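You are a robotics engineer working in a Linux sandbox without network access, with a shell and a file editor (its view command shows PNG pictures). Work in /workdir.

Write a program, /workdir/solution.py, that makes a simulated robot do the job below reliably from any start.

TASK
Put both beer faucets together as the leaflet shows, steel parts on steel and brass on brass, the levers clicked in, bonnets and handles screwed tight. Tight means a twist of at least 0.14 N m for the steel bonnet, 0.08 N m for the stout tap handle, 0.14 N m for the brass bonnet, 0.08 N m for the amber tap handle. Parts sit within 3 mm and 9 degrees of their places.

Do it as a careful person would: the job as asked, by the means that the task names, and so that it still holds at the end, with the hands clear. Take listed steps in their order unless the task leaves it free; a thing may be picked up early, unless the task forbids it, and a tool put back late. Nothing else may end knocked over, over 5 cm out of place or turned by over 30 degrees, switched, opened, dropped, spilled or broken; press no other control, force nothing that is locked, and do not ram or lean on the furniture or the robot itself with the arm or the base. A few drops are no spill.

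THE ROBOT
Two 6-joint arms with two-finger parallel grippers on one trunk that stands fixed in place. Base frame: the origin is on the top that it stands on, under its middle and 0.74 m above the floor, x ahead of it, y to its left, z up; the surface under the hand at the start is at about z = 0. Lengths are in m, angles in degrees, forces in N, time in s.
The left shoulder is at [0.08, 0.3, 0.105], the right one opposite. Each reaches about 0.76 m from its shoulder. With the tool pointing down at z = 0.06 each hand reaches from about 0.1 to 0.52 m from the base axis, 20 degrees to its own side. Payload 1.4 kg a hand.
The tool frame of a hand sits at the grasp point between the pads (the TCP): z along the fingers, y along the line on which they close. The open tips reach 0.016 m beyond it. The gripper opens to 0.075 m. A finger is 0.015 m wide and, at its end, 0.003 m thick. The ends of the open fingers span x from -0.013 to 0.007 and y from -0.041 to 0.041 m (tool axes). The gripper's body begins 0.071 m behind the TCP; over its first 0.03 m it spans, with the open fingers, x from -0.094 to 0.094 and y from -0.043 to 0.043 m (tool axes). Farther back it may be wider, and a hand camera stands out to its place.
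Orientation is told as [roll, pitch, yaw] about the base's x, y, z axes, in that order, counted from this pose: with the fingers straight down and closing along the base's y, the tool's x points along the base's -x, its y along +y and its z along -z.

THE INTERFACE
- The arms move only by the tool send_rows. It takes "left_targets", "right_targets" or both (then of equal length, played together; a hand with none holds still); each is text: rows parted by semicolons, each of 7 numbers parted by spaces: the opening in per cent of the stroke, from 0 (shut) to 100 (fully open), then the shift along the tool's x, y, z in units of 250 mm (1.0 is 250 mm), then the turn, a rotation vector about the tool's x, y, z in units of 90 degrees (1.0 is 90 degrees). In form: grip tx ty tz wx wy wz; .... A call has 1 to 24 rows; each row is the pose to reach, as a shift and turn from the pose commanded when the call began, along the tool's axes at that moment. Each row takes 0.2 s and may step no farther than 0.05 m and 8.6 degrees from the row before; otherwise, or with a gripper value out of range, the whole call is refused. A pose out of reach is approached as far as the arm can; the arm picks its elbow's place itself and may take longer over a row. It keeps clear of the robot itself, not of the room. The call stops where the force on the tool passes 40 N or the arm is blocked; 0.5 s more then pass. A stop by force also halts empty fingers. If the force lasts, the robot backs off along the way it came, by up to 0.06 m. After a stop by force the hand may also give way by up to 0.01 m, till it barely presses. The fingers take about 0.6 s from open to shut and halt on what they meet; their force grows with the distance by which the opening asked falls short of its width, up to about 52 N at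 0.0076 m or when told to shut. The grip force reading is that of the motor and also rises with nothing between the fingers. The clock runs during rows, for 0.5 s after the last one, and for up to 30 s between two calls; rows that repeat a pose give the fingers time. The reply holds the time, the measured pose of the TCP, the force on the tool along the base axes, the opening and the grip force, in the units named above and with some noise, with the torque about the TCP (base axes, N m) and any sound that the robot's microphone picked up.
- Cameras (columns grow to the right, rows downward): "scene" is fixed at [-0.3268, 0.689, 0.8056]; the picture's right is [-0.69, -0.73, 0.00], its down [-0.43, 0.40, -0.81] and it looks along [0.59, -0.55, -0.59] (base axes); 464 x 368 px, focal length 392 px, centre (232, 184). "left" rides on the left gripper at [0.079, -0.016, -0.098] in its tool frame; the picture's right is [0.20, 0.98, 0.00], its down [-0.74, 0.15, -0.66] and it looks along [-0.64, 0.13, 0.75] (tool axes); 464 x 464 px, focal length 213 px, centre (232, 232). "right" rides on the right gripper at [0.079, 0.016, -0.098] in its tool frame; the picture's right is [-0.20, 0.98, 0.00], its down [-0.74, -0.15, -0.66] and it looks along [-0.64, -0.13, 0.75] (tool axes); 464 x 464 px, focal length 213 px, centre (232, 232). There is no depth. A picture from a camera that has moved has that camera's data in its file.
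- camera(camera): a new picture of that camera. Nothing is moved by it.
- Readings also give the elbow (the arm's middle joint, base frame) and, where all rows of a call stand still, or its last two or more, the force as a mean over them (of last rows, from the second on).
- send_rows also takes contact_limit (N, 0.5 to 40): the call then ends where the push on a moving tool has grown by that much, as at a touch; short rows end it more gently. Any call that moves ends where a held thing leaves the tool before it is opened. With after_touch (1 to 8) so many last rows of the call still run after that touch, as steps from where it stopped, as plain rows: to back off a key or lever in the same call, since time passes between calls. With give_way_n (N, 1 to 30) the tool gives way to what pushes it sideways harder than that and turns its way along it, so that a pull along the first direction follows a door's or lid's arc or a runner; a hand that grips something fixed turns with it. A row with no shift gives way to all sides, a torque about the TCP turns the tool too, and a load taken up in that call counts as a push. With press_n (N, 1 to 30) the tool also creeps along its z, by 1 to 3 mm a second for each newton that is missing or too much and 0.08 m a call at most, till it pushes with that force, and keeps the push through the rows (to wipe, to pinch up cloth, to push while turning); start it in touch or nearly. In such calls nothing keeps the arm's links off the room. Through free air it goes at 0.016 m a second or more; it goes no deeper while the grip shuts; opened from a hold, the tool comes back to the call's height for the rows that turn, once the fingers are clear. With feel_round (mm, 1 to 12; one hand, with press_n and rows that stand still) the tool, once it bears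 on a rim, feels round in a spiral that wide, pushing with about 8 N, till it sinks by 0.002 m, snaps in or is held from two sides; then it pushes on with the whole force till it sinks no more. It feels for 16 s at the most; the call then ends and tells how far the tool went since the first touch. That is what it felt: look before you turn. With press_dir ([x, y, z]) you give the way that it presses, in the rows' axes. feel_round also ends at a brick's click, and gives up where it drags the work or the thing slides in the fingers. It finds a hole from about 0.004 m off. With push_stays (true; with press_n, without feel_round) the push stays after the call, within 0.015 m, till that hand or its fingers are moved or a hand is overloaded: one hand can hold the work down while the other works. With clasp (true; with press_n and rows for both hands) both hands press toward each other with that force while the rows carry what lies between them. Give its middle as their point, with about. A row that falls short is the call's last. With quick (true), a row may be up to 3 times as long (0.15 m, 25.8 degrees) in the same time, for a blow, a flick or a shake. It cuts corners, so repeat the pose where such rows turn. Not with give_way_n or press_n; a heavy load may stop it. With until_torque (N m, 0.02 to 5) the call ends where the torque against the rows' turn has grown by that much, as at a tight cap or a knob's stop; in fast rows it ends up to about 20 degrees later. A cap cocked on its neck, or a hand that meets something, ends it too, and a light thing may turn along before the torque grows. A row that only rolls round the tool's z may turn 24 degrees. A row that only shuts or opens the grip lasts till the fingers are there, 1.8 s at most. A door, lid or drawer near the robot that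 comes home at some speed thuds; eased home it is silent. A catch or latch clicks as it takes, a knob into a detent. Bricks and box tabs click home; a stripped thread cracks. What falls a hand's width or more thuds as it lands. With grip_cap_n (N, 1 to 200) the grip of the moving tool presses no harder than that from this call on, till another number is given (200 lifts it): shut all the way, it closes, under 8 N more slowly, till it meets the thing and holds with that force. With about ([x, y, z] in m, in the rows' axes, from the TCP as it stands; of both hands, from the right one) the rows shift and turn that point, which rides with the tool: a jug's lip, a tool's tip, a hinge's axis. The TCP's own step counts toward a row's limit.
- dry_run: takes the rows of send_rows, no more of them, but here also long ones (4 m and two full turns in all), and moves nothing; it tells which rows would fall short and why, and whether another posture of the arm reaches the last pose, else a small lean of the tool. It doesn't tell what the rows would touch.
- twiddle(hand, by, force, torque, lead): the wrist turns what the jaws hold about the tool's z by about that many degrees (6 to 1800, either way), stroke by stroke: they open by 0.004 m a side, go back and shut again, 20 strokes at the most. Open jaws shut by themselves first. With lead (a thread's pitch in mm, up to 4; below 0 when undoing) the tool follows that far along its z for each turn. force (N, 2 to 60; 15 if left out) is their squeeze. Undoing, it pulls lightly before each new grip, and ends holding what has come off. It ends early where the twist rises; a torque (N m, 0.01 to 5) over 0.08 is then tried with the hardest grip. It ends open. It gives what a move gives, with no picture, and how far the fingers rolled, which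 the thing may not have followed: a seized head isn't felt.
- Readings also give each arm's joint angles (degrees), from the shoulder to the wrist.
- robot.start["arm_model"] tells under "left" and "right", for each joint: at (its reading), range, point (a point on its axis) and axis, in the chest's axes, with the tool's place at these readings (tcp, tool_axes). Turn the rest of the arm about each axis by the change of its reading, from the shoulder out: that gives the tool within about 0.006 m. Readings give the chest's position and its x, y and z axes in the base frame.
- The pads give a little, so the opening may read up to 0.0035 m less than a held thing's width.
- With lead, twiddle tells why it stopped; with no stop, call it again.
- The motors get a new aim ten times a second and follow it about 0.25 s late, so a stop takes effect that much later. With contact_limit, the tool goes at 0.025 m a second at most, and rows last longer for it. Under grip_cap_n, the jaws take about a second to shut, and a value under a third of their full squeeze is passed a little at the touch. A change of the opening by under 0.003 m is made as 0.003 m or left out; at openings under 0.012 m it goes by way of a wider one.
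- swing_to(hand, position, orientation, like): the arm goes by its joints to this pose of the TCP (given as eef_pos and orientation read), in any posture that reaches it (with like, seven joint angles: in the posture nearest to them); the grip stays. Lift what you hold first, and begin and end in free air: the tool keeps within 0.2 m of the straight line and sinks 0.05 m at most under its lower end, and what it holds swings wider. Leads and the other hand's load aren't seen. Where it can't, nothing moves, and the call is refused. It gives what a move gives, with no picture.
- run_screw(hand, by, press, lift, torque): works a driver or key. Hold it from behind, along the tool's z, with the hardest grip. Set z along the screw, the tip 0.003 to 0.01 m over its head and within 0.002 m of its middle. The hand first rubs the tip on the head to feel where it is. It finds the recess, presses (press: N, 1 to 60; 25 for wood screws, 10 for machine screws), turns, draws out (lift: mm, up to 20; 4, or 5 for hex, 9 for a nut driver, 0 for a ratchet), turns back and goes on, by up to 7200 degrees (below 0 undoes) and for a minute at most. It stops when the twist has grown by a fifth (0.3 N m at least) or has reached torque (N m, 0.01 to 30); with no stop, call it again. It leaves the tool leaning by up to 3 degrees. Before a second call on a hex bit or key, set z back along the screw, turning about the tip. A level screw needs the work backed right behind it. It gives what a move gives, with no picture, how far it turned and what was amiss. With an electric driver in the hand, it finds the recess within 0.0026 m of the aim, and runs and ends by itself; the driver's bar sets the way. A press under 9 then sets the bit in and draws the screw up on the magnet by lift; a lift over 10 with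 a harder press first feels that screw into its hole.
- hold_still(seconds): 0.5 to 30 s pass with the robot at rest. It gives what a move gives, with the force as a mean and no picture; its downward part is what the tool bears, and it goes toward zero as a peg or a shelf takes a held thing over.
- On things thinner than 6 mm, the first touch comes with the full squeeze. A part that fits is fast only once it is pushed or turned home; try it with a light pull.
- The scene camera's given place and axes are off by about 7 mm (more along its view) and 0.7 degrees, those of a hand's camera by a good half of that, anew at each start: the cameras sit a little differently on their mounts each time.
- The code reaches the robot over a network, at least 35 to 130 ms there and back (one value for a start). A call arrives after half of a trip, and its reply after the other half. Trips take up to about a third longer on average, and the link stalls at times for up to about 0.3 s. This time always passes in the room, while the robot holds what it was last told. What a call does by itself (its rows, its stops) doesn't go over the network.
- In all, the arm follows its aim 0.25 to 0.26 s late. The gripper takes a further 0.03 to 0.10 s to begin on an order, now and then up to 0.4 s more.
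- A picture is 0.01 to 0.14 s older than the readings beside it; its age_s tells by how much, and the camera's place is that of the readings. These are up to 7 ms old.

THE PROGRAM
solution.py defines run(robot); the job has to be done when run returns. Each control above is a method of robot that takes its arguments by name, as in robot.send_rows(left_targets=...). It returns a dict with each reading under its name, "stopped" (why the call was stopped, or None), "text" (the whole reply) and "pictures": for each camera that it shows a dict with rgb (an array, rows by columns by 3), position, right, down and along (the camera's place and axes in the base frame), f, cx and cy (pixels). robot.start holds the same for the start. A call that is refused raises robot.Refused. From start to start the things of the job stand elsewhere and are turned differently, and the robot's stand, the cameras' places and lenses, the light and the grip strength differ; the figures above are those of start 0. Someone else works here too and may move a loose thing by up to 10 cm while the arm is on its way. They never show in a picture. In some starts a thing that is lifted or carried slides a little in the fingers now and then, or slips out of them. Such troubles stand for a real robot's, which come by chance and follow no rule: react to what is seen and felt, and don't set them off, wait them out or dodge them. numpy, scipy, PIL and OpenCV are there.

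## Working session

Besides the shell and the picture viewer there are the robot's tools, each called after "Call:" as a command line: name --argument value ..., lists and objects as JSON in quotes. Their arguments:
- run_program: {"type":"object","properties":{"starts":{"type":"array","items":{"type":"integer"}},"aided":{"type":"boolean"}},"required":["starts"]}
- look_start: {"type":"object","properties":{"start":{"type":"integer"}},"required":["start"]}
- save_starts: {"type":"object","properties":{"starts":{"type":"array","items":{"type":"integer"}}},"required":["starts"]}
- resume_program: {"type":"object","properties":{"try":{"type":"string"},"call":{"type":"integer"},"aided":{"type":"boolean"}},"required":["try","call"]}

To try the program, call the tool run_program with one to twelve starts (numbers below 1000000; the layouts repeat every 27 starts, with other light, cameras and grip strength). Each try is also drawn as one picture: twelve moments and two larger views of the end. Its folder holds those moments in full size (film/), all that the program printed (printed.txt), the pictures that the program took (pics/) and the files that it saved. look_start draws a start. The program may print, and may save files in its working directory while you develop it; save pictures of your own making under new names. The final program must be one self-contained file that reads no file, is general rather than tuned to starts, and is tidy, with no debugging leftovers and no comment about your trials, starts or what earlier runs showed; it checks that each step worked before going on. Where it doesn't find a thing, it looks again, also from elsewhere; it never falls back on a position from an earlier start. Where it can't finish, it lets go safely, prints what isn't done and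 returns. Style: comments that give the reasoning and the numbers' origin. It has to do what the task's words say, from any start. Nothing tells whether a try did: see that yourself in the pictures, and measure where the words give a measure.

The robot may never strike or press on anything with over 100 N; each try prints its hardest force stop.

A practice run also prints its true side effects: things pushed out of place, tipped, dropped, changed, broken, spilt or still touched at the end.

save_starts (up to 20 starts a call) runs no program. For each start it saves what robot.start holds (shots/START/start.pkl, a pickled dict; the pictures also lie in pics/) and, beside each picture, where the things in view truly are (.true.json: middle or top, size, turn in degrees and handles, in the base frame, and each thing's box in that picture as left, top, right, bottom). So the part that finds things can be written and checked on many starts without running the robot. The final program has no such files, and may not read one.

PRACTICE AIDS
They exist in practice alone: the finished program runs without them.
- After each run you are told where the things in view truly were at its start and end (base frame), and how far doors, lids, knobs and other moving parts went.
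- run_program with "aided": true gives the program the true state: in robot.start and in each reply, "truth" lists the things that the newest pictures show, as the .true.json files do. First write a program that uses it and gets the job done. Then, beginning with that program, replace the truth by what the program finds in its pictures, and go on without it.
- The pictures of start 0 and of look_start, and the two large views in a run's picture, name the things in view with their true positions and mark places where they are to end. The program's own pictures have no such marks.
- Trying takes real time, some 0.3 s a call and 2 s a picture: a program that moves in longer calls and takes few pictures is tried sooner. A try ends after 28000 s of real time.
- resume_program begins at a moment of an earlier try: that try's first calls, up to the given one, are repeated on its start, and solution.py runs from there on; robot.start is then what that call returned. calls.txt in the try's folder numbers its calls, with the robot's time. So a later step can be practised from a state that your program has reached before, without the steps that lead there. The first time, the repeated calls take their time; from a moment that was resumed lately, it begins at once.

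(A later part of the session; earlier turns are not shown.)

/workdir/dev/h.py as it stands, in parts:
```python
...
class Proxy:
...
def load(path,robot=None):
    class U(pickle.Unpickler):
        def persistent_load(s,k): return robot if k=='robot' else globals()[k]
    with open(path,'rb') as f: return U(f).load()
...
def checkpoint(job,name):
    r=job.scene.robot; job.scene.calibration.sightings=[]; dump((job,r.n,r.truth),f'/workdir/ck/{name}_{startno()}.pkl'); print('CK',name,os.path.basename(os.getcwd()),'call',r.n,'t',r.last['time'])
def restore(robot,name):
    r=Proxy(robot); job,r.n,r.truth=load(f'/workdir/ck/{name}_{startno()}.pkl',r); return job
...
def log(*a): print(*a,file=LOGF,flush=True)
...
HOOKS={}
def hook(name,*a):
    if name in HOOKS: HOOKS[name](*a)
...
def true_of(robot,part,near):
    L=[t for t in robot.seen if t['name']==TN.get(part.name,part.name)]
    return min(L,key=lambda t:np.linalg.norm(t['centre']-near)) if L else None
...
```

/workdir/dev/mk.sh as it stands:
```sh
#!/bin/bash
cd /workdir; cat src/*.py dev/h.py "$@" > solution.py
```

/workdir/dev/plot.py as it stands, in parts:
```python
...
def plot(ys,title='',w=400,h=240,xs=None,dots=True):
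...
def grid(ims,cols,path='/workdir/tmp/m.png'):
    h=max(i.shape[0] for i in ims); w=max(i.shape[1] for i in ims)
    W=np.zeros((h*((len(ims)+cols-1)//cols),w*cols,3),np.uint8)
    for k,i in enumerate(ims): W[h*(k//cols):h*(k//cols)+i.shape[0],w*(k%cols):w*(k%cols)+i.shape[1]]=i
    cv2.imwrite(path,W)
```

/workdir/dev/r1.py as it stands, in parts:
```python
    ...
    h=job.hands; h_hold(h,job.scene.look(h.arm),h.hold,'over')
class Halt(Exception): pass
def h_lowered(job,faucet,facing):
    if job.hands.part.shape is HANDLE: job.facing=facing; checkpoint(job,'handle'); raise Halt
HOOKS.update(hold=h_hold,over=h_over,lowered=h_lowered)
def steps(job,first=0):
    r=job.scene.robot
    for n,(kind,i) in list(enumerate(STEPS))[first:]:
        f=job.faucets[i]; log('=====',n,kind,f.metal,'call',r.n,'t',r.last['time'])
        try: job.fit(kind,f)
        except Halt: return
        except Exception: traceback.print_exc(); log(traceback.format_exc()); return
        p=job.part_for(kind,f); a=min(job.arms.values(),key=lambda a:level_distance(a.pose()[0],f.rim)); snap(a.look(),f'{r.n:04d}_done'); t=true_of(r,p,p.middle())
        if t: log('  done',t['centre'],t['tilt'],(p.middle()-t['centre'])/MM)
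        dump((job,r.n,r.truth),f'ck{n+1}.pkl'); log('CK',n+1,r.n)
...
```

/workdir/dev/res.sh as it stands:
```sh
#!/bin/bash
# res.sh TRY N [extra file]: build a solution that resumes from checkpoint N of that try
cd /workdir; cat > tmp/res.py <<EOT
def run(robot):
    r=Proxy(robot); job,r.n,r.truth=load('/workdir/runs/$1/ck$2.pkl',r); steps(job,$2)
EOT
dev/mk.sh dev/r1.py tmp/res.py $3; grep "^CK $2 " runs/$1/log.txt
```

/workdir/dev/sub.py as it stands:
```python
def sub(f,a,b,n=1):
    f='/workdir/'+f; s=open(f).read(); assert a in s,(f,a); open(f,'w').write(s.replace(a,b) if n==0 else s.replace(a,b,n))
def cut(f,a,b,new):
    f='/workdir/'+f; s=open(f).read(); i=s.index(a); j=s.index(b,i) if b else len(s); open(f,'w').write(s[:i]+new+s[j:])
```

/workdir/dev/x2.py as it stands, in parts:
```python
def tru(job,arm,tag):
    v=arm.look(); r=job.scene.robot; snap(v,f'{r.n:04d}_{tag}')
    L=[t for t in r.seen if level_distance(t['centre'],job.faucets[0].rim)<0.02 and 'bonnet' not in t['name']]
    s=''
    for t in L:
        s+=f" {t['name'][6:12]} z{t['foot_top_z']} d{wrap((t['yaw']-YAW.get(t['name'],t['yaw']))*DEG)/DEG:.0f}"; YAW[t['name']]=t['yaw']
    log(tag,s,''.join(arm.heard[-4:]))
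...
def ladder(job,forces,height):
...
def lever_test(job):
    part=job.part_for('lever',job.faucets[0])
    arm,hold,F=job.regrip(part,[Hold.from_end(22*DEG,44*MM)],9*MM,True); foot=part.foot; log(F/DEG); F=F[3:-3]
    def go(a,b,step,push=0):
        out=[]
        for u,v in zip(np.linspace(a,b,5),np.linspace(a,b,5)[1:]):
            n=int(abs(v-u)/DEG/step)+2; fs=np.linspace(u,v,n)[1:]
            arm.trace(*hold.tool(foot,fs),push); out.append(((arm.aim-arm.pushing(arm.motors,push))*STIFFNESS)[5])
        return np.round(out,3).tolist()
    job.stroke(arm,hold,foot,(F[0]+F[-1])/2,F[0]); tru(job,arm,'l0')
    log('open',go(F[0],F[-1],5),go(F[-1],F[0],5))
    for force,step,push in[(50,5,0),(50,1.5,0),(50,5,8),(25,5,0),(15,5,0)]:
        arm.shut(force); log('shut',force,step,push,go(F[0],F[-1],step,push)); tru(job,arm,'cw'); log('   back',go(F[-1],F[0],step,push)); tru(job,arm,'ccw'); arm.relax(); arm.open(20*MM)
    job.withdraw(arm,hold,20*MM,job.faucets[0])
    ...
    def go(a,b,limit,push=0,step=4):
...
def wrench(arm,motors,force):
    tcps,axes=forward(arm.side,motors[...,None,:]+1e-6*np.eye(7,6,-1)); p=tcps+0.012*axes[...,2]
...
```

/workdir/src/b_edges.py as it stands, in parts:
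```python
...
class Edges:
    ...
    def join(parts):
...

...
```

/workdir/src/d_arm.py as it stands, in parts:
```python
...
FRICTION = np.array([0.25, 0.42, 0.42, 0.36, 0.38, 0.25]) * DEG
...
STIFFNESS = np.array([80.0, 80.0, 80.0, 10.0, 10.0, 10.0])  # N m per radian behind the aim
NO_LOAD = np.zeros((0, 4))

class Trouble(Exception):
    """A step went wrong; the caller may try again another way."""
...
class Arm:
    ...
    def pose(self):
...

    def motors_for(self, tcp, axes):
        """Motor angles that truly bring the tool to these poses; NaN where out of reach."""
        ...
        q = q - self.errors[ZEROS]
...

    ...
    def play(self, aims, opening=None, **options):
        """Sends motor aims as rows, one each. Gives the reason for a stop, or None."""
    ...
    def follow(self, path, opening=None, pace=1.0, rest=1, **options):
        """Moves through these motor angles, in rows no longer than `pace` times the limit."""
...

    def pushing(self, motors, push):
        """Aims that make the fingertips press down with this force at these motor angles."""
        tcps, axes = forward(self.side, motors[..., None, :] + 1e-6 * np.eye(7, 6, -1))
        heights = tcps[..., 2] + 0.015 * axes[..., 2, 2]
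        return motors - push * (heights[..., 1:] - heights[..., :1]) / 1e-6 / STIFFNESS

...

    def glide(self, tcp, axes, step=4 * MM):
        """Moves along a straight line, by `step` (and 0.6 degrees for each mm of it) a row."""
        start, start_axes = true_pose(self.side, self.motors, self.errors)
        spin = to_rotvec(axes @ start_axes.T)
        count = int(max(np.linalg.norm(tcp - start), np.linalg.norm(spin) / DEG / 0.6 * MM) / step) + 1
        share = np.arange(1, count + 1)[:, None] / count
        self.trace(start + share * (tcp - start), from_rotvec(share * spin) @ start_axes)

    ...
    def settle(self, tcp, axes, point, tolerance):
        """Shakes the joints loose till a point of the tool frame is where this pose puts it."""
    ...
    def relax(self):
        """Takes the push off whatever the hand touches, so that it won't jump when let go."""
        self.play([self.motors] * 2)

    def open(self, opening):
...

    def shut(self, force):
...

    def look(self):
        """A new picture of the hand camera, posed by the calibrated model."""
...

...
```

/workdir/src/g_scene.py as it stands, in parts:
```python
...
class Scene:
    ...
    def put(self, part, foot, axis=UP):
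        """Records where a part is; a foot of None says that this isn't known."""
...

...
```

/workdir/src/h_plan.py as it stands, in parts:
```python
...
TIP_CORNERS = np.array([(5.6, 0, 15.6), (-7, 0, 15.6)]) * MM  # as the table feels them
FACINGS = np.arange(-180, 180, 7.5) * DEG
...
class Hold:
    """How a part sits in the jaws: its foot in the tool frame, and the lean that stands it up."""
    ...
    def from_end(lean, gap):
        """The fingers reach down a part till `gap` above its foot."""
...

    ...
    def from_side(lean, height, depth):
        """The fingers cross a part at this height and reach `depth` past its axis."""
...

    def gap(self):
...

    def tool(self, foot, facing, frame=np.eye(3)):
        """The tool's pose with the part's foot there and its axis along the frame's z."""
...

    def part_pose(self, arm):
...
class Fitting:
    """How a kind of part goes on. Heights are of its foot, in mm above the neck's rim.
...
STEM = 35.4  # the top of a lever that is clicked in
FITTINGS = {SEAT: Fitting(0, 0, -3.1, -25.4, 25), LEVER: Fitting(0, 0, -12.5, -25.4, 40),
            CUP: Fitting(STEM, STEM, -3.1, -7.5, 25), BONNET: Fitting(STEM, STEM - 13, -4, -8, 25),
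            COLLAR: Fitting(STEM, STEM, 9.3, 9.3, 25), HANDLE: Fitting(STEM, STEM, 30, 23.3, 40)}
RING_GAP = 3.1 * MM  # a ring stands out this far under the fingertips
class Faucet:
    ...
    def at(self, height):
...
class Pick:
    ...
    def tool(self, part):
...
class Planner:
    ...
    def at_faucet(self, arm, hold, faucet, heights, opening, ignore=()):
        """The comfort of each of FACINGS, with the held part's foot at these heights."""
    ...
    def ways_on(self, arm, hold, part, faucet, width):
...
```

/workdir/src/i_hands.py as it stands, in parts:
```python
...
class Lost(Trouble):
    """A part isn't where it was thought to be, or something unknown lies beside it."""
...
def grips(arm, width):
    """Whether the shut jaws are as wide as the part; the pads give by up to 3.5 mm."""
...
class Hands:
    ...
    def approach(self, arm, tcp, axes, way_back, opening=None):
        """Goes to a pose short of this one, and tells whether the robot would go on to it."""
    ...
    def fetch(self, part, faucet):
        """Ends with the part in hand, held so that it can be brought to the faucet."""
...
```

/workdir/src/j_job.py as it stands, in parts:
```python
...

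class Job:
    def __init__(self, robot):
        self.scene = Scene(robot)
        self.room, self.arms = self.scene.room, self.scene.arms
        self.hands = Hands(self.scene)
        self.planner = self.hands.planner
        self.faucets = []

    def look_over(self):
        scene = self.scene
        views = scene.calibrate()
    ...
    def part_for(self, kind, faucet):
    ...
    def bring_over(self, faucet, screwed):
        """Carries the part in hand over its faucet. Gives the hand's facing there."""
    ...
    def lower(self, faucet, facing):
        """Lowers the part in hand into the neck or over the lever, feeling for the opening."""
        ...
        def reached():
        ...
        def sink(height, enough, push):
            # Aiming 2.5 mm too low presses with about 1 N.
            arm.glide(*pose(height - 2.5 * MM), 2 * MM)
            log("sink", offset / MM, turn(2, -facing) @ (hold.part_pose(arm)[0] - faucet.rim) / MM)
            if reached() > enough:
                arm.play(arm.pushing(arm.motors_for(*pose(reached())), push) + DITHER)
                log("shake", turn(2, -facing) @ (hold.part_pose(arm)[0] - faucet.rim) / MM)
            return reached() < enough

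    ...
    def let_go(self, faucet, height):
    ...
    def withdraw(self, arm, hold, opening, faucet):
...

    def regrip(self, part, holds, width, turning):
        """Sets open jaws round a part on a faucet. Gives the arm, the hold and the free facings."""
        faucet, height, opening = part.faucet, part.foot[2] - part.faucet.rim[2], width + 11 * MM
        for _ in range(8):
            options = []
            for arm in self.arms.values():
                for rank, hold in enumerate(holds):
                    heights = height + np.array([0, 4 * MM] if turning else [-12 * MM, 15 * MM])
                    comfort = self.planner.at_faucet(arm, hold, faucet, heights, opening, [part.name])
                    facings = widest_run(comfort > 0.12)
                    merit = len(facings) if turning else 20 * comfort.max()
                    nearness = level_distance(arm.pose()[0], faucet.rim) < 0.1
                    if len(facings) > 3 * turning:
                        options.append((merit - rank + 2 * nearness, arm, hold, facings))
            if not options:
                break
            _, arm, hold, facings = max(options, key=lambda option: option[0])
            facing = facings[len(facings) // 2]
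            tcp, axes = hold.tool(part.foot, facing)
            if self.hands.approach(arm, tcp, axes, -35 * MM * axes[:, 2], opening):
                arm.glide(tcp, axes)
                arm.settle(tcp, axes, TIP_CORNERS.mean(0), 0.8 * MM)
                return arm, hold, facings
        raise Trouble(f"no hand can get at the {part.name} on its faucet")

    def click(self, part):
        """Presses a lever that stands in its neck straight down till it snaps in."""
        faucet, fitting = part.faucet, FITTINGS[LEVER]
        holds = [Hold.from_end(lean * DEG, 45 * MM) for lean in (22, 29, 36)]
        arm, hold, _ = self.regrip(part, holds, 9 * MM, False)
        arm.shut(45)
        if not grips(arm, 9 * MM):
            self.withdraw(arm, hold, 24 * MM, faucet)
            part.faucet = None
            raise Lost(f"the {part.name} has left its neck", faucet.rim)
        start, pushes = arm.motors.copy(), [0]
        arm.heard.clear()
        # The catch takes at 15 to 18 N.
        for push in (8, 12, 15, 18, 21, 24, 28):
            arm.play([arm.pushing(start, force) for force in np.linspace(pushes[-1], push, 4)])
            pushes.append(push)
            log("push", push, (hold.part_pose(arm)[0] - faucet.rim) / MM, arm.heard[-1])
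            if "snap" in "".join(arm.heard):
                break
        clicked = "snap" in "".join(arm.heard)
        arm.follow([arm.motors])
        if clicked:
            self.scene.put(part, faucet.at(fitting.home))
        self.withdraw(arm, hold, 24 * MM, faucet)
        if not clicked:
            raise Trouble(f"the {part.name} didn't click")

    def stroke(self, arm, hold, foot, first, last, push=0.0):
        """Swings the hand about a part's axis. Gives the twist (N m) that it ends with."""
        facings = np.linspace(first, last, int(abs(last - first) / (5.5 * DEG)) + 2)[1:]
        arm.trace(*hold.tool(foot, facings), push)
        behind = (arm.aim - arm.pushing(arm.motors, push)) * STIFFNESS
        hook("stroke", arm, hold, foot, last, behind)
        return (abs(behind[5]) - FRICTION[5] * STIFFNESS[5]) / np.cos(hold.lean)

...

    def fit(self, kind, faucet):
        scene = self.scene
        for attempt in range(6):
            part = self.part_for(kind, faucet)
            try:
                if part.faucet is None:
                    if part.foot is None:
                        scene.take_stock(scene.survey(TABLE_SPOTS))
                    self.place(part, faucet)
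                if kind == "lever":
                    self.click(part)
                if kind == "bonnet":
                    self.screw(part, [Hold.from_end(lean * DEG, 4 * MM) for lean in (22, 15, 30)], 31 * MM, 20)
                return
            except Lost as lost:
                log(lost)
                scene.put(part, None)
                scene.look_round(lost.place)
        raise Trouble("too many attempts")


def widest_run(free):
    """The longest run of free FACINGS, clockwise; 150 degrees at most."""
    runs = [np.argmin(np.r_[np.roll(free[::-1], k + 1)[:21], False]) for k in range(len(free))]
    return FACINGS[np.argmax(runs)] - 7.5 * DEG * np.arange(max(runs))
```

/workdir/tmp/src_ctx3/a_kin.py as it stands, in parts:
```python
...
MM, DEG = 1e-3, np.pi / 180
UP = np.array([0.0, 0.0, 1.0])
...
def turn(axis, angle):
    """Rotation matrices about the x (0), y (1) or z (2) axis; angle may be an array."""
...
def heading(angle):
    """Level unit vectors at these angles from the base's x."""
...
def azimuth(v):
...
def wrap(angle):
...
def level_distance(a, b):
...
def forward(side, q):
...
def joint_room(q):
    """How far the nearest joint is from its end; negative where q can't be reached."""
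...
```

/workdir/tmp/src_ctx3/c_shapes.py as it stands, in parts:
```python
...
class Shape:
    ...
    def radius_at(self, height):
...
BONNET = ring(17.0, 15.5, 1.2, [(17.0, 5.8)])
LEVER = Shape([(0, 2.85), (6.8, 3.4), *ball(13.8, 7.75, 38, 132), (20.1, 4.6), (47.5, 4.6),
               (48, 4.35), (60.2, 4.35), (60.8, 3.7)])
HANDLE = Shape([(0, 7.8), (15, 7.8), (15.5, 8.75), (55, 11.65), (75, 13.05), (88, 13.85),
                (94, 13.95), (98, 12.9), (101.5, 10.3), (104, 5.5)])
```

```bash
cd /workdir && grep -v '^  *(' $(ls -d runs/* | tail -1)/log.txt | cut -c1-300
```

```text
open 0 0 [0.066, 0.044] sd [0.031, 0.024] [0.235, 0.11, 0.136] 0 -111.0 [-0.17  0.39 -0.44] 
shut 0 0 [0.142, 0.105] sd [0.025, 0.034] [0.235, 0.11, 0.136] 0 -112.0 [-0.18 -0.02 -0.18] 
shut 10 0 [0.173, 0.125] sd [0.031, 0.025] [0.235, 0.11, 0.136] 1 -113.0 [-0.06  0.29 -1.24] 
shut 20 0 [0.195, 0.135] sd [0.039, 0.029] [0.235, 0.11, 0.136] 1 -116.0 [ 0.46  0.81 -3.13] 
shut 0 0 [0.129, 0.089] sd [0.029, 0.02] [0.235, 0.11, 0.137] 1 -115.0 [ 0.19 -0.41 -0.69] 
shut 0 6 [0.145, 0.107] sd [0.026, 0.032] [0.236, 0.11, 0.137] 3 -113.0 [ 4.58 -1.49 -1.09] 
shut 0 12 [0.169, 0.123] sd [0.029, 0.03] [0.236, 0.11, 0.137] 3 -113.0 [ 7.35 -3.84 -1.07] 
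shut 0 0 [0.142, 0.106] sd [0.03, 0.028] [0.236, 0.11, 0.137] 2 -112.0 [ 3.18 -1.18 -0.75] 
shut -6 0 [0.165, 0.118] sd [0.029, 0.021] [0.235, 0.11, 0.137] 1 -111.0 [ 2.27 -0.89  0.27] 
shut 0 0 [0.142, 0.095] sd [0.03, 0.027] [0.235, 0.11, 0.136] 1 -111.0 [ 2.08 -0.91 -0.63] 
```

```bash
cd /workdir && cat >> dev/x2.py <<'EOT'
def loaded(job,arm,hold,foot,a,b,force,push=0,side=0,across=0,tag=''):
    def aims(fs,k):
        path=arm.motors_for(*hold.tool(foot,fs)); return path,wrench(arm,path,k*(side*heading(fs)+across*heading(fs+np.pi/2)-push*UP))
    job.stroke(arm,hold,foot,job.at,a); arm.shut(force); job.at=b
    if push or side or across: arm.play([aims(np.array([a]),k)[1][0] for k in np.linspace(0,1,10)])
    p0=(hold.part_pose(arm)[0]-foot)/MM; tz=[]
    try:
        for u,v in zip(np.linspace(a,b,4),np.linspace(a,b,4)[1:]):
            path,aim=aims(np.linspace(u,v,8)[1:],1); arm.play(aim+FRICTION*np.sign(path[-1]-path[0])); tz.append(arm.reply[arm.name+'_torque'][2])
    except Trouble as e: log(e)
    p1=(hold.part_pose(arm)[0]-foot)/MM; fz=arm.force.copy()
    if push or side or across: arm.play([aims(np.array([b]),k)[1][0] for k in np.linspace(1,0,10)])
    arm.play([arm.motors_for(*hold.tool(foot,b))]*2,38*MM); tru(job,arm,f'{tag} turn {(b-a)/DEG:.0f} F{force} push {push} side {side} across {across}'); log('      (',p0,p1,tz,fz)
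def run(robot):
    r=Proxy(robot); job,r.n,r.truth=load('/workdir/runs/035_start0/ck8.pkl',r)
    f=job.faucets[0]; part=job.part_for('handle',f); job.hands.fetch(part,f); job.facing=job.bring_over(f,True); job.lower(f,job.facing)
    arm,hold=job.hands.arm,job.hands.hold
    ladder(job,[20]*11,27*MM); job.at=-97.5*DEG; job.x=arm,hold; checkpoint(job,'nocollar')
    foot=f.at(23.3*MM); a,b=-15*DEG,-75*DEG
    for kw in [{},dict(push=10),dict(push=20),dict(side=5),dict(across=5)]:
        loaded(job,arm,hold,foot,a,b,52,**kw); loaded(job,arm,hold,foot,b,a,52); loaded(job,arm,hold,foot,a,b,52);loaded(job,arm,hold,foot,a,b,52)
EOT
dev/mk.sh dev/x2.py
```

```text
(no output)
```

Call:
resume_program --try "035_start0" --call 685 --aided true

```text
start 0: the program crashed; ended at 1480 s after 152 calls; force stops 0; side effects: faucet handle0 is still touched; picture: runs/045_start0/film.png
truly, at the start (base frame, m): bearing cup middle [0.45, 0.145, 0.006], turned -171.0 degrees; lever seat middle [0.326, -0.376, 0.005], turned -149.0 degrees; steel lever middle [0.339, -0.099, 0.009], turned -74.0 degrees; steel bonnet middle [0.179, -0.209, 0.009], turned 149.0 degrees; stout tap handle middle [0.168, 0.202, 0.012], turned -19.0 degrees; brass lever middle [0.295, 0.218, 0.007], turned -65.0 degrees; brass bonnet middle [0.394, 0.18, 0.009], turned -73.0 degrees; amber tap handle middle [0.402, -0.305, 0.011], turned -30.0 degrees; drying board middle [0.36, 0.305, 0.014], turned -90.0 degrees; drying board middle [0.338, -0.228, 0.014], turned -76.0 degrees; faucet parts card middle [0.581, -0.264, 0.142], turned -99.0 degrees; leaflet middle [0.597, 0.41, 0.133], turned -77.0 degrees
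truly, at the end (base frame, m): steel lever middle [0.235, 0.111, 0.136], turned -147.0 degrees; steel bonnet middle [0.235, 0.11, 0.132], turned 166.0 degrees; stout tap handle middle [0.237, 0.113, 0.206], turned -75.0 degrees; brass lever middle [0.235, -0.01, 0.136], turned 150.0 degrees; brass bonnet middle [0.235, -0.01, 0.132], turned -110.0 degrees; amber tap handle middle [0.402, -0.305, 0.011], turned -30.0 degrees; drying board middle [0.338, -0.228, 0.014], turned -76.0 degrees; drying board middle [0.36, 0.305, 0.014], turned -90.0 degrees; faucet parts card middle [0.581, -0.264, 0.142], turned -99.0 degrees
CK nocollar 045_start0 call 772 t 1378.5
Traceback (most recent call last):
  File "solution.py", line 755, in play
    reply = self.robot.send_rows(**self.rows(batch), **options)
  File "solution.py", line 2314, in call
    s.n+=1; rep=f(**k); s.note(rep)
                ~^^^^^
Refused: row 1 steps farther than a row can; nothing moved

The above exception was the direct cause of the following exception:

Traceback (most recent call last):
  File "solution.py", line 2474, in run
    loaded(job,arm,hold,foot,a,b,52,**kw); loaded(job,arm,hold,foot,b,a,52); loaded(job,arm,hold,foot,a,b,52);loaded(job,arm,hold,foot,a,b,52)
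    ~~~~~~^^^^^^^^^^^^^^^^^^^^^^^^^^^^^^^
  File "solution.py", line 2465, in loaded
    if push or side or across: arm.play([aims(np.array([b]),k)[1][0] for k in np.linspace(1,0,10)])
                               ~~~~~~~~^^^^^^^^^^^^^^^^^^^^^^^^^^^^^^^^^^^^^^^^^^^^^^^^^^^^^^^^^^^^
  File "solution.py", line 757, in play
    raise Trouble(f"a move was refused ({refusal})") from refusal
<run_path>.Trouble: a move was refused (row 1 steps farther than a row can; nothing moved)
```

```bash
cd /workdir && tail -46 $(ls -d runs/* | tail -1)/log.txt | sed 's/z\[[^]]*\]//g' | paste - - | cut -c1-200
```

```text
stout handle left lean 64 merit 0.97 	felt -0.2 seen 1.4
hold [ 0.06 -0.    1.36] -1.5 [0.4]	sink [0. 0.] [-0.08  0.57 28.46]
[  7.5   0.   -7.5 -15.  -22.5 -30.  -37.5 -45.  -52.5 -60.  -67.5 -75.  -82.5 -90.  -97.5]	c  lever  d0 tap ha  d0 
0_F20  lever  d-1 tap ha  d-105 	       (18.6, 24.5)
1_F20  lever  d-1 tap ha  d-104 	       (17.9, 23.6)
2_F20  lever  d0 tap ha  d-105 	       (19.1, 24.7)
3_F20  lever  d-1 tap ha  d-104 	       (17.7, 23.8)
4_F20  lever  d-1 tap ha  d-105 	       (18.9, 24.8)
5_F20  lever  d-1 tap ha  d-105 	       (19.7, 24.8)
6_F20  lever  d0 tap ha  d-105 	       (17.4, 23.9)
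7_F20  lever  d-2 tap ha  d-105 	       (18.2, 24.5)
8_F20  lever  d-1 tap ha  d-105 	       (18.8, 24.1)
9_F20  lever  d-45 tap ha  d-104 	       (17.4, 23.8)
10_F20  lever  d-102 tap ha  d-102 	       (19.2, 25.0)
 turn -60 F52 push 0 side 0 across 0  lever  d-59 tap ha  d-59 	      ( [ 0.58  0.17 -1.34] [-0.92 -0.52 -1.04] [0.13, 0.12, 0.12] [-1.7 -2.7  0.2]
 turn 60 F52 push 0 side 0 across 0  lever  d51 tap ha  d60 	      ( [-1.08 -0.21  1.  ] [0.12 0.32 1.02] [-0.15, -0.18, -0.12] [0.6 2.5 0.5]
 turn -60 F52 push 0 side 0 across 0  lever  d-51 tap ha  d-59 	      ( [-0.26 -0.1  -1.  ] [-0.63 -0.03 -1.24] [0.08, 0.11, 0.07] [-3.1 -1.2 -3.5]
 turn -60 F52 push 0 side 0 across 0  lever  d-59 tap ha  d-59 	      ( [ 0.8   0.88 -0.32] [-0.41  0.57 -0.67] [0.12, 0.12, 0.08] [-1.6 -2.2  0.1]
 turn -60 F52 push 10 side 0 across 0  lever  d-53 tap ha  d-60 	      ( [ 0.82  2.95 -3.88] [ 2.29  3.21 -6.74] [0.2, 0.18, 0.2] [-1.7 -3.8  5.2]
 turn 60 F52 push 0 side 0 across 0  lever  d59 tap ha  d59 	      ( [ 1.14  0.99 -1.86] [-1.35  0.87 -1.5 ] [-0.13, -0.1, -0.18] [2.  1.7 0.2]
 turn -60 F52 push 0 side 0 across 0  lever  d-60 tap ha  d-60 	      ( [ 0.59  1.55 -1.49] [ 1.09  0.12 -1.51] [0.13, 0.13, 0.06] [-2.3 -1.  -0.5]
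 turn -60 F52 push 0 side 0 across 0  lever  d-60 tap ha  d-60 	      ( [ 1.04  0.02 -0.54] [-0.19 -0.77 -0.46] [0.08, 0.17, 0.06] [-2.2 -0.2 -0.3]
a move was refused (row 1 steps farther than a row can; nothing moved)	
```

```bash
cd /workdir && cat >> dev/x2.py <<'EOT'
def loaded(job,arm,hold,foot,a,b,force,push=0,side=0,across=0,tag=''):
    def aims(fs,k):
        path=arm.motors_for(*hold.tool(foot,fs)); return path,wrench(arm,path,k*(side*heading(fs)+across*heading(fs+np.pi/2)-push*UP))
    job.stroke(arm,hold,foot,job.at,a); arm.shut(force); job.at=b; stop=None; tz=[]; p0=p1=fz=None
    if push or side or across: stop=arm.play([aims(np.array([a]),k)[1][0] for k in np.linspace(0,1,10)])
    p0=(hold.part_pose(arm)[0]-foot)/MM
    for u,v in zip(np.linspace(a,b,4),np.linspace(a,b,4)[1:]):
        if stop: break
        path,aim=aims(np.linspace(u,v,8)[1:],1); stop=arm.play(aim+FRICTION*np.sign(path[-1]-path[0])); tz.append(arm.reply[arm.name+'_torque'][2])
    p1=(hold.part_pose(arm)[0]-foot)/MM; fz=arm.force.copy()
    if stop: log(stop); job.at=azimuth(arm.pose()[1][:,2])
    arm.follow([arm.motors],pace=0.3); arm.open(38*MM); tru(job,arm,f'{tag} turn {(b-a)/DEG:.0f} F{force} push {push} side {side} across {across}'); log('      (',p0,p1,tz,fz)
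def run(robot):
    job=restore(robot,'nocollar'); f=job.faucets[0]; arm,hold=job.x; tru(job,arm,'0')
    foot=f.at(23.3*MM); a,b=-15*DEG,-75*DEG
    for kw in [{},dict(push=4),dict(push=7),dict(push=10),dict(push=13),dict(push=16),dict(push=16),dict(push=13,side=3),dict(push=13,side=-3),dict(push=20)]:
        loaded(job,arm,hold,foot,a,b,52,**kw)
    for kw in [{},dict(push=4),dict(push=7),dict(push=10),dict(push=13),dict(push=16)]:
        loaded(job,arm,hold,foot,b,a,52,**kw)
EOT
dev/mk.sh dev/x2.py
```

```text
(no output)
```

Call:
resume_program --try "045_start0" --call 772 --aided true

```text
start 0: the program crashed; ended at 1494 s after 70 calls; force stops 0; side effects: none; picture: runs/046_start0/film.png
truly, at the start (base frame, m): bearing cup middle [0.45, 0.145, 0.006], turned -171.0 degrees; lever seat middle [0.326, -0.376, 0.005], turned -149.0 degrees; steel lever middle [0.339, -0.099, 0.009], turned -74.0 degrees; steel bonnet middle [0.179, -0.209, 0.009], turned 149.0 degrees; stout tap handle middle [0.168, 0.202, 0.012], turned -19.0 degrees; brass lever middle [0.295, 0.218, 0.007], turned -65.0 degrees; brass bonnet middle [0.394, 0.18, 0.009], turned -73.0 degrees; amber tap handle middle [0.402, -0.305, 0.011], turned -30.0 degrees; drying board middle [0.36, 0.305, 0.014], turned -90.0 degrees; drying board middle [0.338, -0.228, 0.014], turned -76.0 degrees; faucet parts card middle [0.581, -0.264, 0.142], turned -99.0 degrees; leaflet middle [0.597, 0.41, 0.133], turned -77.0 degrees
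truly, at the end (base frame, m): steel bonnet middle [0.235, 0.11, 0.132], turned 166.0 degrees; stout tap handle middle [0.236, 0.112, 0.206], turned 169.0 degrees; brass lever middle [0.235, -0.01, 0.136], turned 150.0 degrees; brass bonnet middle [0.235, -0.01, 0.132], turned -110.0 degrees; amber tap handle middle [0.402, -0.305, 0.011], turned -30.0 degrees; drying board middle [0.338, -0.228, 0.014], turned -76.0 degrees; drying board middle [0.36, 0.305, 0.014], turned -90.0 degrees; faucet parts card middle [0.581, -0.264, 0.142], turned -99.0 degrees
Traceback (most recent call last):
  File "solution.py", line 755, in play
    reply = self.robot.send_rows(**self.rows(batch), **options)
  File "solution.py", line 2314, in call
    s.n+=1; rep=f(**k); s.note(rep)
                ~^^^^^
Refused: row 1 steps farther than a row can; nothing moved

The above exception was the direct cause of the following exception:

Traceback (most recent call last):
  File "solution.py", line 2491, in run
    loaded(job,arm,hold,foot,a,b,52,**kw)
    ~~~~~~^^^^^^^^^^^^^^^^^^^^^^^^^^^^^^^
  File "solution.py", line 2478, in loaded
    job.stroke(arm,hold,foot,job.at,a); arm.shut(force); job.at=b; stop=None; tz=[]; p0=p1=fz=None
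    ~~~~~~~~~~^^^^^^^^^^^^^^^^^^^^^^^^
  File "solution.py", line 2237, in stroke
    arm.trace(*hold.tool(foot, facings), push)
    ~~~~~~~~~^^^^^^^^^^^^^^^^^^^^^^^^^^^^^^^^^
  File "solution.py", line 796, in trace
    stop = self.play(self.pushing(path, push) + lead, opening)
  File "solution.py", line 757, in play
    raise Trouble(f"a move was refused ({refusal})") from refusal
<run_path>.Trouble: a move was refused (row 1 steps farther than a row can; nothing moved)
```

```bash
cd /workdir && tail -n +2 $(ls -d runs/* | tail -1)/log.txt | sed 's/z\[[^]]*\]//g;s/  */ /g' | cut -c1-200
```

```text
 turn -60 F52 push 0 side 0 across 0 lever d-58 tap ha d-59 
 ( [ 0.78 0.31 -1.35] [-2.05 -0.37 -1.71] [0.12, 0.05, 0.07] [-3.2 -1. 0.2]
 turn -60 F52 push 4 side 0 across 0 lever d-57 tap ha d-59 
 ( [ 0.75 1.83 -1.41] [ 0.23 2.31 -2.99] [0.17, 0.13, 0.11] [-2.4 -2.9 0.4]
 turn -60 F52 push 7 side 0 across 0 lever d-58 tap ha d-60 
 ( [ 0.66 2.49 -1.6 ] [ 2.38 2.35 -4.87] [0.15, 0.17, 0.14] [-1.1 -3.1 3.5]
 turn -60 F52 push 10 side 0 across 0 lever d-56 tap ha d-58 
 ( [-0.37 1.33 -3.96] [-1.42 2.88 -6.57] [0.11, 0.2, -0.03] [-0.4 -0.2 7.2]
 turn -60 F52 push 13 side 0 across 0 lever d-56 tap ha d-59 
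 ( [ 0.04 4.31 -4.69] [ 0.51 4.08 -7.74] [0.26, 0.18, 0.12] [-1.1 -2.1 7.6]
stopped in row 7 (left hand): the arm was blocked; the commanded pose is now the measured one
 turn -60 F52 push 16 side 0 across 0 lever d-37 tap ha d-38 
 ( [ 0.83 5.81 -5.09] [ 2.78 0.82 -4.56] [0.25, 0.06] [-0.4 -0.6 0.5]
left hand out of reach, approached as far as the arm can
 turn -60 F52 push 16 side 0 across 0 lever d-30 tap ha d-33 
 ( [ -1.83 9.64 -10.63] [ 0.55 15.05 -15.42] [0.19, 0.18] [ 1.2 -3.3 13. ]
left hand out of reach, approached as far as the arm can
 turn -60 F52 push 13 side 3 across 0 tap ha d0 
 ( [ -97.96 100.05 -108.41] [-112.61 117.85 -118.15] [0.1, 0.08] [-1.9 -1.2 0.6]
```

```bash
cd /workdir && python3 - <<'EOT'
import sys; sys.path.insert(0,'dev')
from sub import *
cut('src/d_arm.py','    def pushing(self','    def glide(','''    def pushing(self, motors, force):
        """Aims that make the fingertips push with this force (a vector) at these motor angles."""
        tcps, axes = forward(self.side, motors[..., None, :] + 1e-6 * np.eye(7, 6, -1))
        work = (tcps + 0.015 * axes[..., 2]) @ force
        return motors + (work[..., 1:] - work[..., :1]) / 1e-6 / STIFFNESS

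    def trace(self, tcps, axes, force=0 * UP):
        """Moves through close poses, each motor's aim leading by as much as friction holds it."""
        path = self.motors_for(tcps, axes)
        lead = FRICTION * np.clip(np.diff(np.r_[[self.motors], path], axis=0) / (0.04 * DEG), -1, 1)
        aims = self.pushing(path, force) + lead
        if joint_room(aims).min() < 0:
            raise Trouble("a pose is out of reach")
        stop = self.play(aims)
        if stop:
            raise Trouble(f"the {self.name} hand was stopped: {stop}")

''')
sub('src/d_arm.py','''        self.play([self.motors] * 2)
''','''        self.follow([self.motors], pace=0.5)
''')
sub('src/j_job.py','arm.motors_for(*pose(reached())), push)','arm.motors_for(*pose(reached())), -push * UP)')
sub('src/j_job.py','arm.pushing(start, force) for','arm.pushing(start, -force * UP) for')
sub('src/j_job.py','arm.follow([arm.motors])','arm.relax()')
cut('src/j_job.py','    def regrip(','    def click(','''    def regrip(self, part, holds, width, sweep=0.0, force=0 * UP):
        """Sets open jaws round a part on a faucet. Gives the arm, the hold and the free facings.

        They span up to `sweep`, clockwise, and leave the joints room to push with `force`.
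        """
        faucet, height, opening = part.faucet, part.foot[2] - part.faucet.rim[2], width + 11 * MM
        for _ in range(8):
            options = []
            for arm in self.arms.values():
                for rank, hold in enumerate(holds):
                    heights = height + np.array([0, 4 * MM] if sweep else [-12 * MM, 15 * MM])
                    comfort = self.planner.at_faucet(arm, hold, faucet, heights, opening, [part.name])
                    aims = arm.pushing(arm.motors_for(*hold.tool(part.foot, FACINGS)), force)
                    comfort[joint_room(aims) < 3 * DEG] = -1
                    facings, ease = best_run(comfort, sweep)
                    nearness = level_distance(arm.pose()[0], faucet.rim) < 0.1
                    if len(facings) > (3 if sweep else 0):
                        options.append((len(facings) + 5 * ease - rank + 2 * nearness, arm, hold, facings))
            if not options:
                break
            _, arm, hold, facings = max(options, key=lambda option: option[0])
            middle = facings[len(facings) // 2]
            tcp, axes = hold.tool(part.foot, middle)
            if self.hands.approach(arm, tcp, axes, -45 * MM * axes[:, 2], opening):
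                arm.glide(tcp, axes)
                arm.settle(tcp, axes, TIP_CORNERS.mean(0), 0.8 * MM)
                if sweep:
                    self.stroke(arm, hold, part.foot, middle, facings[0])
                return arm, hold, facings
        raise Trouble(f"no hand can get at the {part.name} on its faucet")

''')
sub('src/j_job.py','self.regrip(part, holds, 9 * MM, False)','self.regrip(part, holds, 9 * MM)')
cut('src/j_job.py','    def stroke(','    def fit(','''    def stroke(self, arm, hold, foot, first, last, force=0 * UP):
        """Swings the hand about a part's axis. Gives the twist (N m) that it ends with."""
        facings = np.linspace(first, last, int(abs(last - first) / (5.5 * DEG)) + 2)[1:]
        arm.trace(*hold.tool(foot, facings), force)
        # The roll joint tells best: it has the least friction, and no push down loads it.
        behind = abs(arm.aim - arm.pushing(arm.motors, force))[5] * STIFFNESS[5]
        return (behind - ROLL_FRICTION) / np.cos(hold.lean)

    def take_hold(self, arm, hold, part, force):
        """Shuts the jaws on a part on a faucet, which has to be there."""
        faucet, width = part.faucet, width_at(part.shape, hold)
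        arm.shut(force)
        if not grips(arm, width):
            self.withdraw(arm, hold, width + 12 * MM, faucet)
            part.faucet = None
            raise Lost(f"the {part.name} has left its faucet", faucet.rim)

    def run_down(self, part, angle):
        """Turns a part down its thread with a light grip, by this angle or till it resists."""
        thread = THREADS[part.shape]
        arm, hold, facings = self.regrip(part, thread.running_holds, 2 * part.shape.radius, 150 * DEG)
        opening = arm.opening
        while True:
            self.take_hold(arm, hold, part, 20)
            twist = self.stroke(arm, hold, part.foot, facings[0], facings[-1], -1.5 * UP)
            angle -= facings[0] - facings[-1]
            log(f"left {angle / DEG:.0f} twist {twist:.2f} width {arm.width / MM:.1f}", arm.heard[-1])
            arm.play([arm.motors_for(*hold.tool(part.foot, facings[-1]))] * 2, opening)
            if angle < 0 or (part.shape is BONNET and twist > 0.15):
                break
            self.stroke(arm, hold, part.foot, facings[-1], facings[0])
        self.withdraw(arm, hold, opening, part.faucet)

    def tighten(self, part):
        """Gives a part a short firm turn, and gives the twist (N m) that it stood."""
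        thread = THREADS[part.shape]
        force = -thread.press * UP
        arm, hold, facings = self.regrip(part, thread.firm_holds, 2 * part.shape.radius, 45 * DEG, force)
        opening = arm.opening
        self.take_hold(arm, hold, part, thread.grip)
        arm.play([arm.pushing(arm.motors, share * force) for share in np.linspace(0, 1, 8)])
        stops = np.linspace(facings[0], facings[-1], 7)
        twists = [self.stroke(arm, hold, part.foot, *ends, force) for ends in zip(stops, stops[1:])]
        log("twists", np.array(twists), f"lean {hold.lean / DEG:.0f}", facings / DEG, arm.force,
            (hold.part_pose(arm)[0] - part.foot) / MM, "".join(arm.heard[-8:]))
        self.withdraw(arm, hold, opening, part.faucet)
        return np.mean(twists[2:])

    def straighten(self, part):
        """Stands a handle upright: its lever stays wherever it is left within some 3 degrees."""
        arm, hold, facings = self.regrip(part, THREADS[HANDLE].running_holds, 2 * HANDLE.radius, 90 * DEG)
        opening = arm.opening
        # The jaws centre it along one line at a time.
        for before, facing in (facings[[0, 0]], facings[[0, -1]]):
            self.stroke(arm, hold, part.foot, before, facing)
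            self.take_hold(arm, hold, part, 15)
            arm.settle(*hold.tool(part.foot, facing), TIP_CORNERS.mean(0), 0.6 * MM)
            arm.open(opening)
            hook("straight", self, part)
        self.withdraw(arm, hold, opening, part.faucet)

    def screw(self, part):
        """Screws a part that stands on its thread tight."""
        thread, faucet, fitting = THREADS[part.shape], part.faucet, FITTINGS[part.shape]
        self.scene.put(part, faucet.at((fitting.end + fitting.home) / 2))
        for angle in (THREAD_LENGTH, np.pi, 2 * np.pi, THREAD_LENGTH):
            self.run_down(part, angle)
            self.scene.put(part, faucet.at(fitting.home))
            twist = self.tighten(part)
            if twist > thread.twist:
                break
        else:
            raise Trouble(f"the {part.name} won't come tight")
        if part.shape is HANDLE:
            self.straighten(part)

    def place(self, part, faucet):
        self.hands.fetch(part, faucet)
        fitting = FITTINGS[part.shape]
        facing = self.bring_over(faucet, part.shape is HANDLE)
        hook("over", self, faucet)
        self.lower(faucet, facing)
        if part.shape is HANDLE:
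            self.start_thread(faucet, facing)
        self.let_go(faucet, fitting.end if part.shape in (LEVER, BONNET, HANDLE) else fitting.home)

    def start_thread(self, faucet, facing):
        """Turns the handle in hand as far as there is room, so that it stands when let go."""
        hands = self.hands
        comfort = self.planner.ways_on(hands.arm, hands.hold, hands.part, faucet, hands.width)
        ahead = np.roll(comfort, -1 - abs(FACINGS - facing).argmin())[::-1]
        room = np.argmin(np.r_[ahead[1:9] > 0.12, False]) * 7.5 * DEG
        self.stroke(hands.arm, hands.hold, faucet.at(FITTINGS[HANDLE].end), facing, facing - room, -2 * UP)

''')
cut('src/j_job.py','                if kind == "bonnet":','                return\n','''                if part.shape in THREADS:
                    self.screw(part)
''')
cut('src/j_job.py','def widest_run',None,'''def best_run(comfort, sweep):
    """The longest clockwise run of free FACINGS within `sweep`, and its least comfort."""
    count = round(sweep / (7.5 * DEG)) + 1
    runs = [np.roll(comfort[::-1], k + 1)[:count] for k in range(len(comfort))]
    runs = [run[:np.argmin(np.r_[run > 0.12, False])] for run in runs]
    k = max(range(len(runs)), key=lambda k: (len(runs[k]), runs[k].min(initial=1), runs[k].sum()))
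    return FACINGS[k] - 7.5 * DEG * np.arange(len(runs[k])), runs[k].min(initial=1)


def width_at(shape, hold):
    """How wide a part is where the pads take it."""
    return 2 * shape.radius_at(hold.gap() + np.arange(0, 15, 3) * MM).max()
''')
sub('src/j_job.py','''

class Job:''','''

class Thread:
    """How a part is screwed on: holds to run it down, and holds for its last, firm turn.

    That turn is made with `grip` and `press` (N), and has to meet `twist` (N m).
    """

    def __init__(self, running_holds, firm_holds, grip, press, twist):
        self.running_holds, self.firm_holds = running_holds, firm_holds
        self.grip, self.press, self.twist = grip, press, twist


THREAD_LENGTH = 1120 * DEG  # both threads take three turns
BONNET_HOLDS = [Hold.from_end(lean * DEG, 4 * MM) for lean in (22, 15, 30)]
THREADS = {
    # The pads slip on a bonnet at 0.012 N m for each N of grip, which spares its thread.
    BONNET: Thread(BONNET_HOLDS, BONNET_HOLDS, 30, 1.5, 0.18),
    # A lever spins in its seat at about 0.07 N m, which is all that its handle then gets.
    # Each N that presses the ball down adds 0.003 N m; the wrist bears that best held steeply.
    HANDLE: Thread([Hold.from_side(lean * DEG, 65 * MM, 9 * MM) for lean in (60, 50, 70, 85)],
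                   [Hold.from_end(lean * DEG, 78 * MM) for lean in (32, 38, 45)], 52, 22, 0.1)}


class Job:''')
sub('src/j_job.py','''        arm.shut(45)
        if not grips(arm, 9 * MM):
            self.withdraw(arm, hold, 24 * MM, faucet)
            part.faucet = None
            raise Lost(f"the {part.name} has left its neck", faucet.rim)
''','''        self.take_hold(arm, hold, part, 45)
''')
sub('src/d_arm.py','NO_LOAD =','ROLL_FRICTION = 0.066  # N m that the roll joint needs to turn an empty hand\nNO_LOAD =')
sub('src/h_plan.py','Fitting(STEM, STEM, 30, 23.3, 40)','Fitting(STEM, STEM, 27.7, 23.3, 40)')
cut('dev/r1.py','class Halt','def steps','''class Halt(Exception): pass
def h_straight(job,part):
    a=min(job.arms.values(),key=lambda a:level_distance(a.pose()[0],part.foot)); a.look(); t=true_of(job.scene.robot,part,part.middle())
    if t: log('  straight',t['centre'],t['tilt'],t['yaw'])
HOOKS.update(hold=h_hold,over=h_over,straight=h_straight)
''')
EOT
cat > dev/x3.py <<'EOT'
YAW={}
def tru(job,arm,f,tag):
    arm.look(); r=job.scene.robot; s=''
    for t in r.seen:
        if level_distance(t['centre'],f.rim)<0.02 and 'bonnet' not in t['name']:
            s+=f" {t['name'][6:12]} {t['centre']} {t['foot_top_z']} d{wrap((t['yaw']-YAW.get(t['name'],t['yaw']))*DEG)/DEG:.0f}"; YAW[t['name']]=t['yaw']
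    log('   T',tag,s)
_t=Job.tighten
def tighten(job,part):
    a=min(job.arms.values(),key=lambda a:level_distance(a.pose()[0],part.foot)); tru(job,a,part.faucet,'before'); w=_t(job,part); tru(job,a,part.faucet,'after'); return w
Job.tighten=tighten
EOT
dev/res.sh 036_start0 10 dev/x3.py
```

```text
CK 10 754
```

Call:
resume_program --try "036_start0" --call 754 --aided true

```text
start 0: the program ran to its end; ended at 1901 s after 328 calls; force stops 0; side effects: none; picture: runs/047_start0/film.png
truly, at the start (base frame, m): bearing cup middle [0.45, 0.145, 0.006], turned -171.0 degrees; lever seat middle [0.326, -0.376, 0.005], turned -149.0 degrees; steel lever middle [0.339, -0.099, 0.009], turned -74.0 degrees; steel bonnet middle [0.179, -0.209, 0.009], turned 149.0 degrees; stout tap handle middle [0.168, 0.202, 0.012], turned -19.0 degrees; brass lever middle [0.295, 0.218, 0.007], turned -65.0 degrees; brass bonnet middle [0.394, 0.18, 0.009], turned -73.0 degrees; amber tap handle middle [0.402, -0.305, 0.011], turned -30.0 degrees; drying board middle [0.36, 0.305, 0.014], turned -90.0 degrees; drying board middle [0.338, -0.228, 0.014], turned -76.0 degrees; faucet parts card middle [0.581, -0.264, 0.142], turned -99.0 degrees; leaflet middle [0.597, 0.41, 0.133], turned -77.0 degrees
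truly, at the end (base frame, m): steel bonnet middle [0.235, 0.11, 0.132], turned 166.0 degrees; faucet parts card middle [0.581, -0.264, 0.142], turned -99.0 degrees; drying board middle [0.36, 0.305, 0.014], turned -90.0 degrees; drying board middle [0.338, -0.228, 0.014], turned -76.0 degrees; leaflet middle [0.597, 0.41, 0.133], turned -77.0 degrees
Traceback (most recent call last):
  File "solution.py", line 2465, in steps
    try: job.fit(kind,f)
         ~~~~~~~^^^^^^^^
  File "solution.py", line 2362, in fit
    self.place(part, faucet)
    ~~~~~~~~~~^^^^^^^^^^^^^^
  File "solution.py", line 2337, in place
    self.hands.fetch(part, faucet)
    ~~~~~~~~~~~~~~~~^^^^^^^^^^^^^^
  File "solution.py", line 2064, in fetch
    picks = self.planner.picks(part, self.arms.values(), faucet)
  File "solution.py", line 1855, in picks
    tcps, axes = hold.tool(part.foot, spins[:, None], part_frame(part.axis))
                 ~~~~~~~~~^^^^^^^^^^^^^^^^^^^^^^^^^^^^^^^^^^^^^^^^^^^^^^^^^^
  File "solution.py", line 1737, in tool
    tcp = foot - axes @ self.foot
          ~~~~~^~~~~~~~~~~~~~~~~~
TypeError: unsupported operand type(s) for -: 'NoneType' and 'float'
```

```bash
cd /workdir && cat $(ls -d runs/* | tail -1)/log.txt | sed 's/  */ /g' | cut -c1-200
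```

```text
===== 10 handle steel call 754 t 1296.5
stout handle left lean 64 merit 0.97 
felt 0.2 seen 1.3
hold [ 0.09 -0. 2.22] -2.2 [0.39]
 true hold [ 4.92 -0.58 0.41] tilt 86/87
 true over [ 3.36 -0.09 -0.28] tilt 1/2
sink [0. 0.] [-0.13 1.28 27.33]
sink [0. 0.] [-0. 1.1 26.13]
left 1000 twist -0.00 width 24.8 
left 880 twist 0.03 width 24.8 
left 760 twist 0.01 width 25.6 
left 640 twist -0.03 width 24.7 
left 520 twist -0.07 width 24.8 
left 400 twist -0.01 width 25.7 
left 280 twist -0.07 width 24.8 
left 160 twist 0.02 width 24.8 
left 40 twist 0.08 width 26.3 
left -80 twist 0.26 width 24.8 
 T before collar [0.236, 0.11, 0.147] [0.14, 0.154] d0 lever [0.235, 0.11, 0.136] [0.105, 0.167] d0 tap ha [0.235, 0.109, 0.206] [0.154, 0.258] d0
twists [0.13 0.15 0.14 0.23 0.19 0.21] lean 38 [82.5 75. 67.5 60. 52.5 45. 37.5] [ 0.3 -2.8 16.9] [-2. -3.2 -5.21] 
 T after collar [0.235, 0.11, 0.147] [0.14, 0.154] d-37 lever [0.235, 0.11, 0.136] [0.105, 0.167] d-43 tap ha [0.235, 0.11, 0.206] [0.154, 0.258] d-43
 straight [0.234, 0.11, 0.206] 0 106.0
 straight [0.235, 0.109, 0.206] 1 105.0
 done [0.235, 0.109, 0.206] 1 [4.51 0.93 0.2 ]
CK 11 885
===== 11 handle brass call 885 t 1577.1
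amber handle right lean 81 merit 0.81 
felt -0.0 seen -0.8
hold [ 0.3 0. -4.13] 2.3 [0.54]
 true hold [ 2.48 -1.64 3.53] tilt 91/89
 true over [ 3.21 -2.1 -2.84] tilt 0/1
sink [0. 0.] [ 2.68 0.15 32.3 ]
shake [-0.08 -0.28 31.48]
sink [0. 0.] [ 2.53 -0.72 32.3 ]
shake [ 0.25 -0.76 30.7 ]
the amber handle has left its faucet
Traceback (most recent call last):
 File "solution.py", line 2465, in steps
 try: job.fit(kind,f)
 ~~~~~~~^^^^^^^^
 File "solution.py", line 2362, in fit
 self.place(part, faucet)
 ~~~~~~~~~~^^^^^^^^^^^^^^
 File "solution.py", line 2337, in place
 self.hands.fetch(part, faucet)
 ~~~~~~~~~~~~~~~~^^^^^^^^^^^^^^
 File "solution.py", line 2064, in fetch
 picks = self.planner.picks(part, self.arms.values(), faucet)
 File "solution.py", line 1855, in picks
 tcps, axes = hold.tool(part.foot, spins[:, None], part_frame(part.axis))
 ~~~~~~~~~^^^^^^^^^^^^^^^^^^^^^^^^^^^^^^^^^^^^^^^^^^^^^^^^^^
 File "solution.py", line 1737, in tool
 tcp = foot - axes @ self.foot
 ~~~~~^~~~~~~~~~~~~~~~~~
TypeError: unsupported operand type(s) for -: 'NoneType' and 'float'
```

```bash
cd /workdir && ls runs/047_start0/*.png; python3 - <<'EOT'
import cv2,glob,sys
sys.path.insert(0,'dev'); import plot
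fs=sorted(glob.glob('runs/047_start0/*_hold.png')+glob.glob('runs/047_start0/*_over.png'))
plot.grid([cv2.imread(f) for f in fs],2)
EOT
```

```text
runs/047_start0/0773_hold.png
runs/047_start0/0777_over.png
runs/047_start0/0885_done.png
runs/047_start0/0903_hold.png
runs/047_start0/0907_over.png
runs/047_start0/film.png
```

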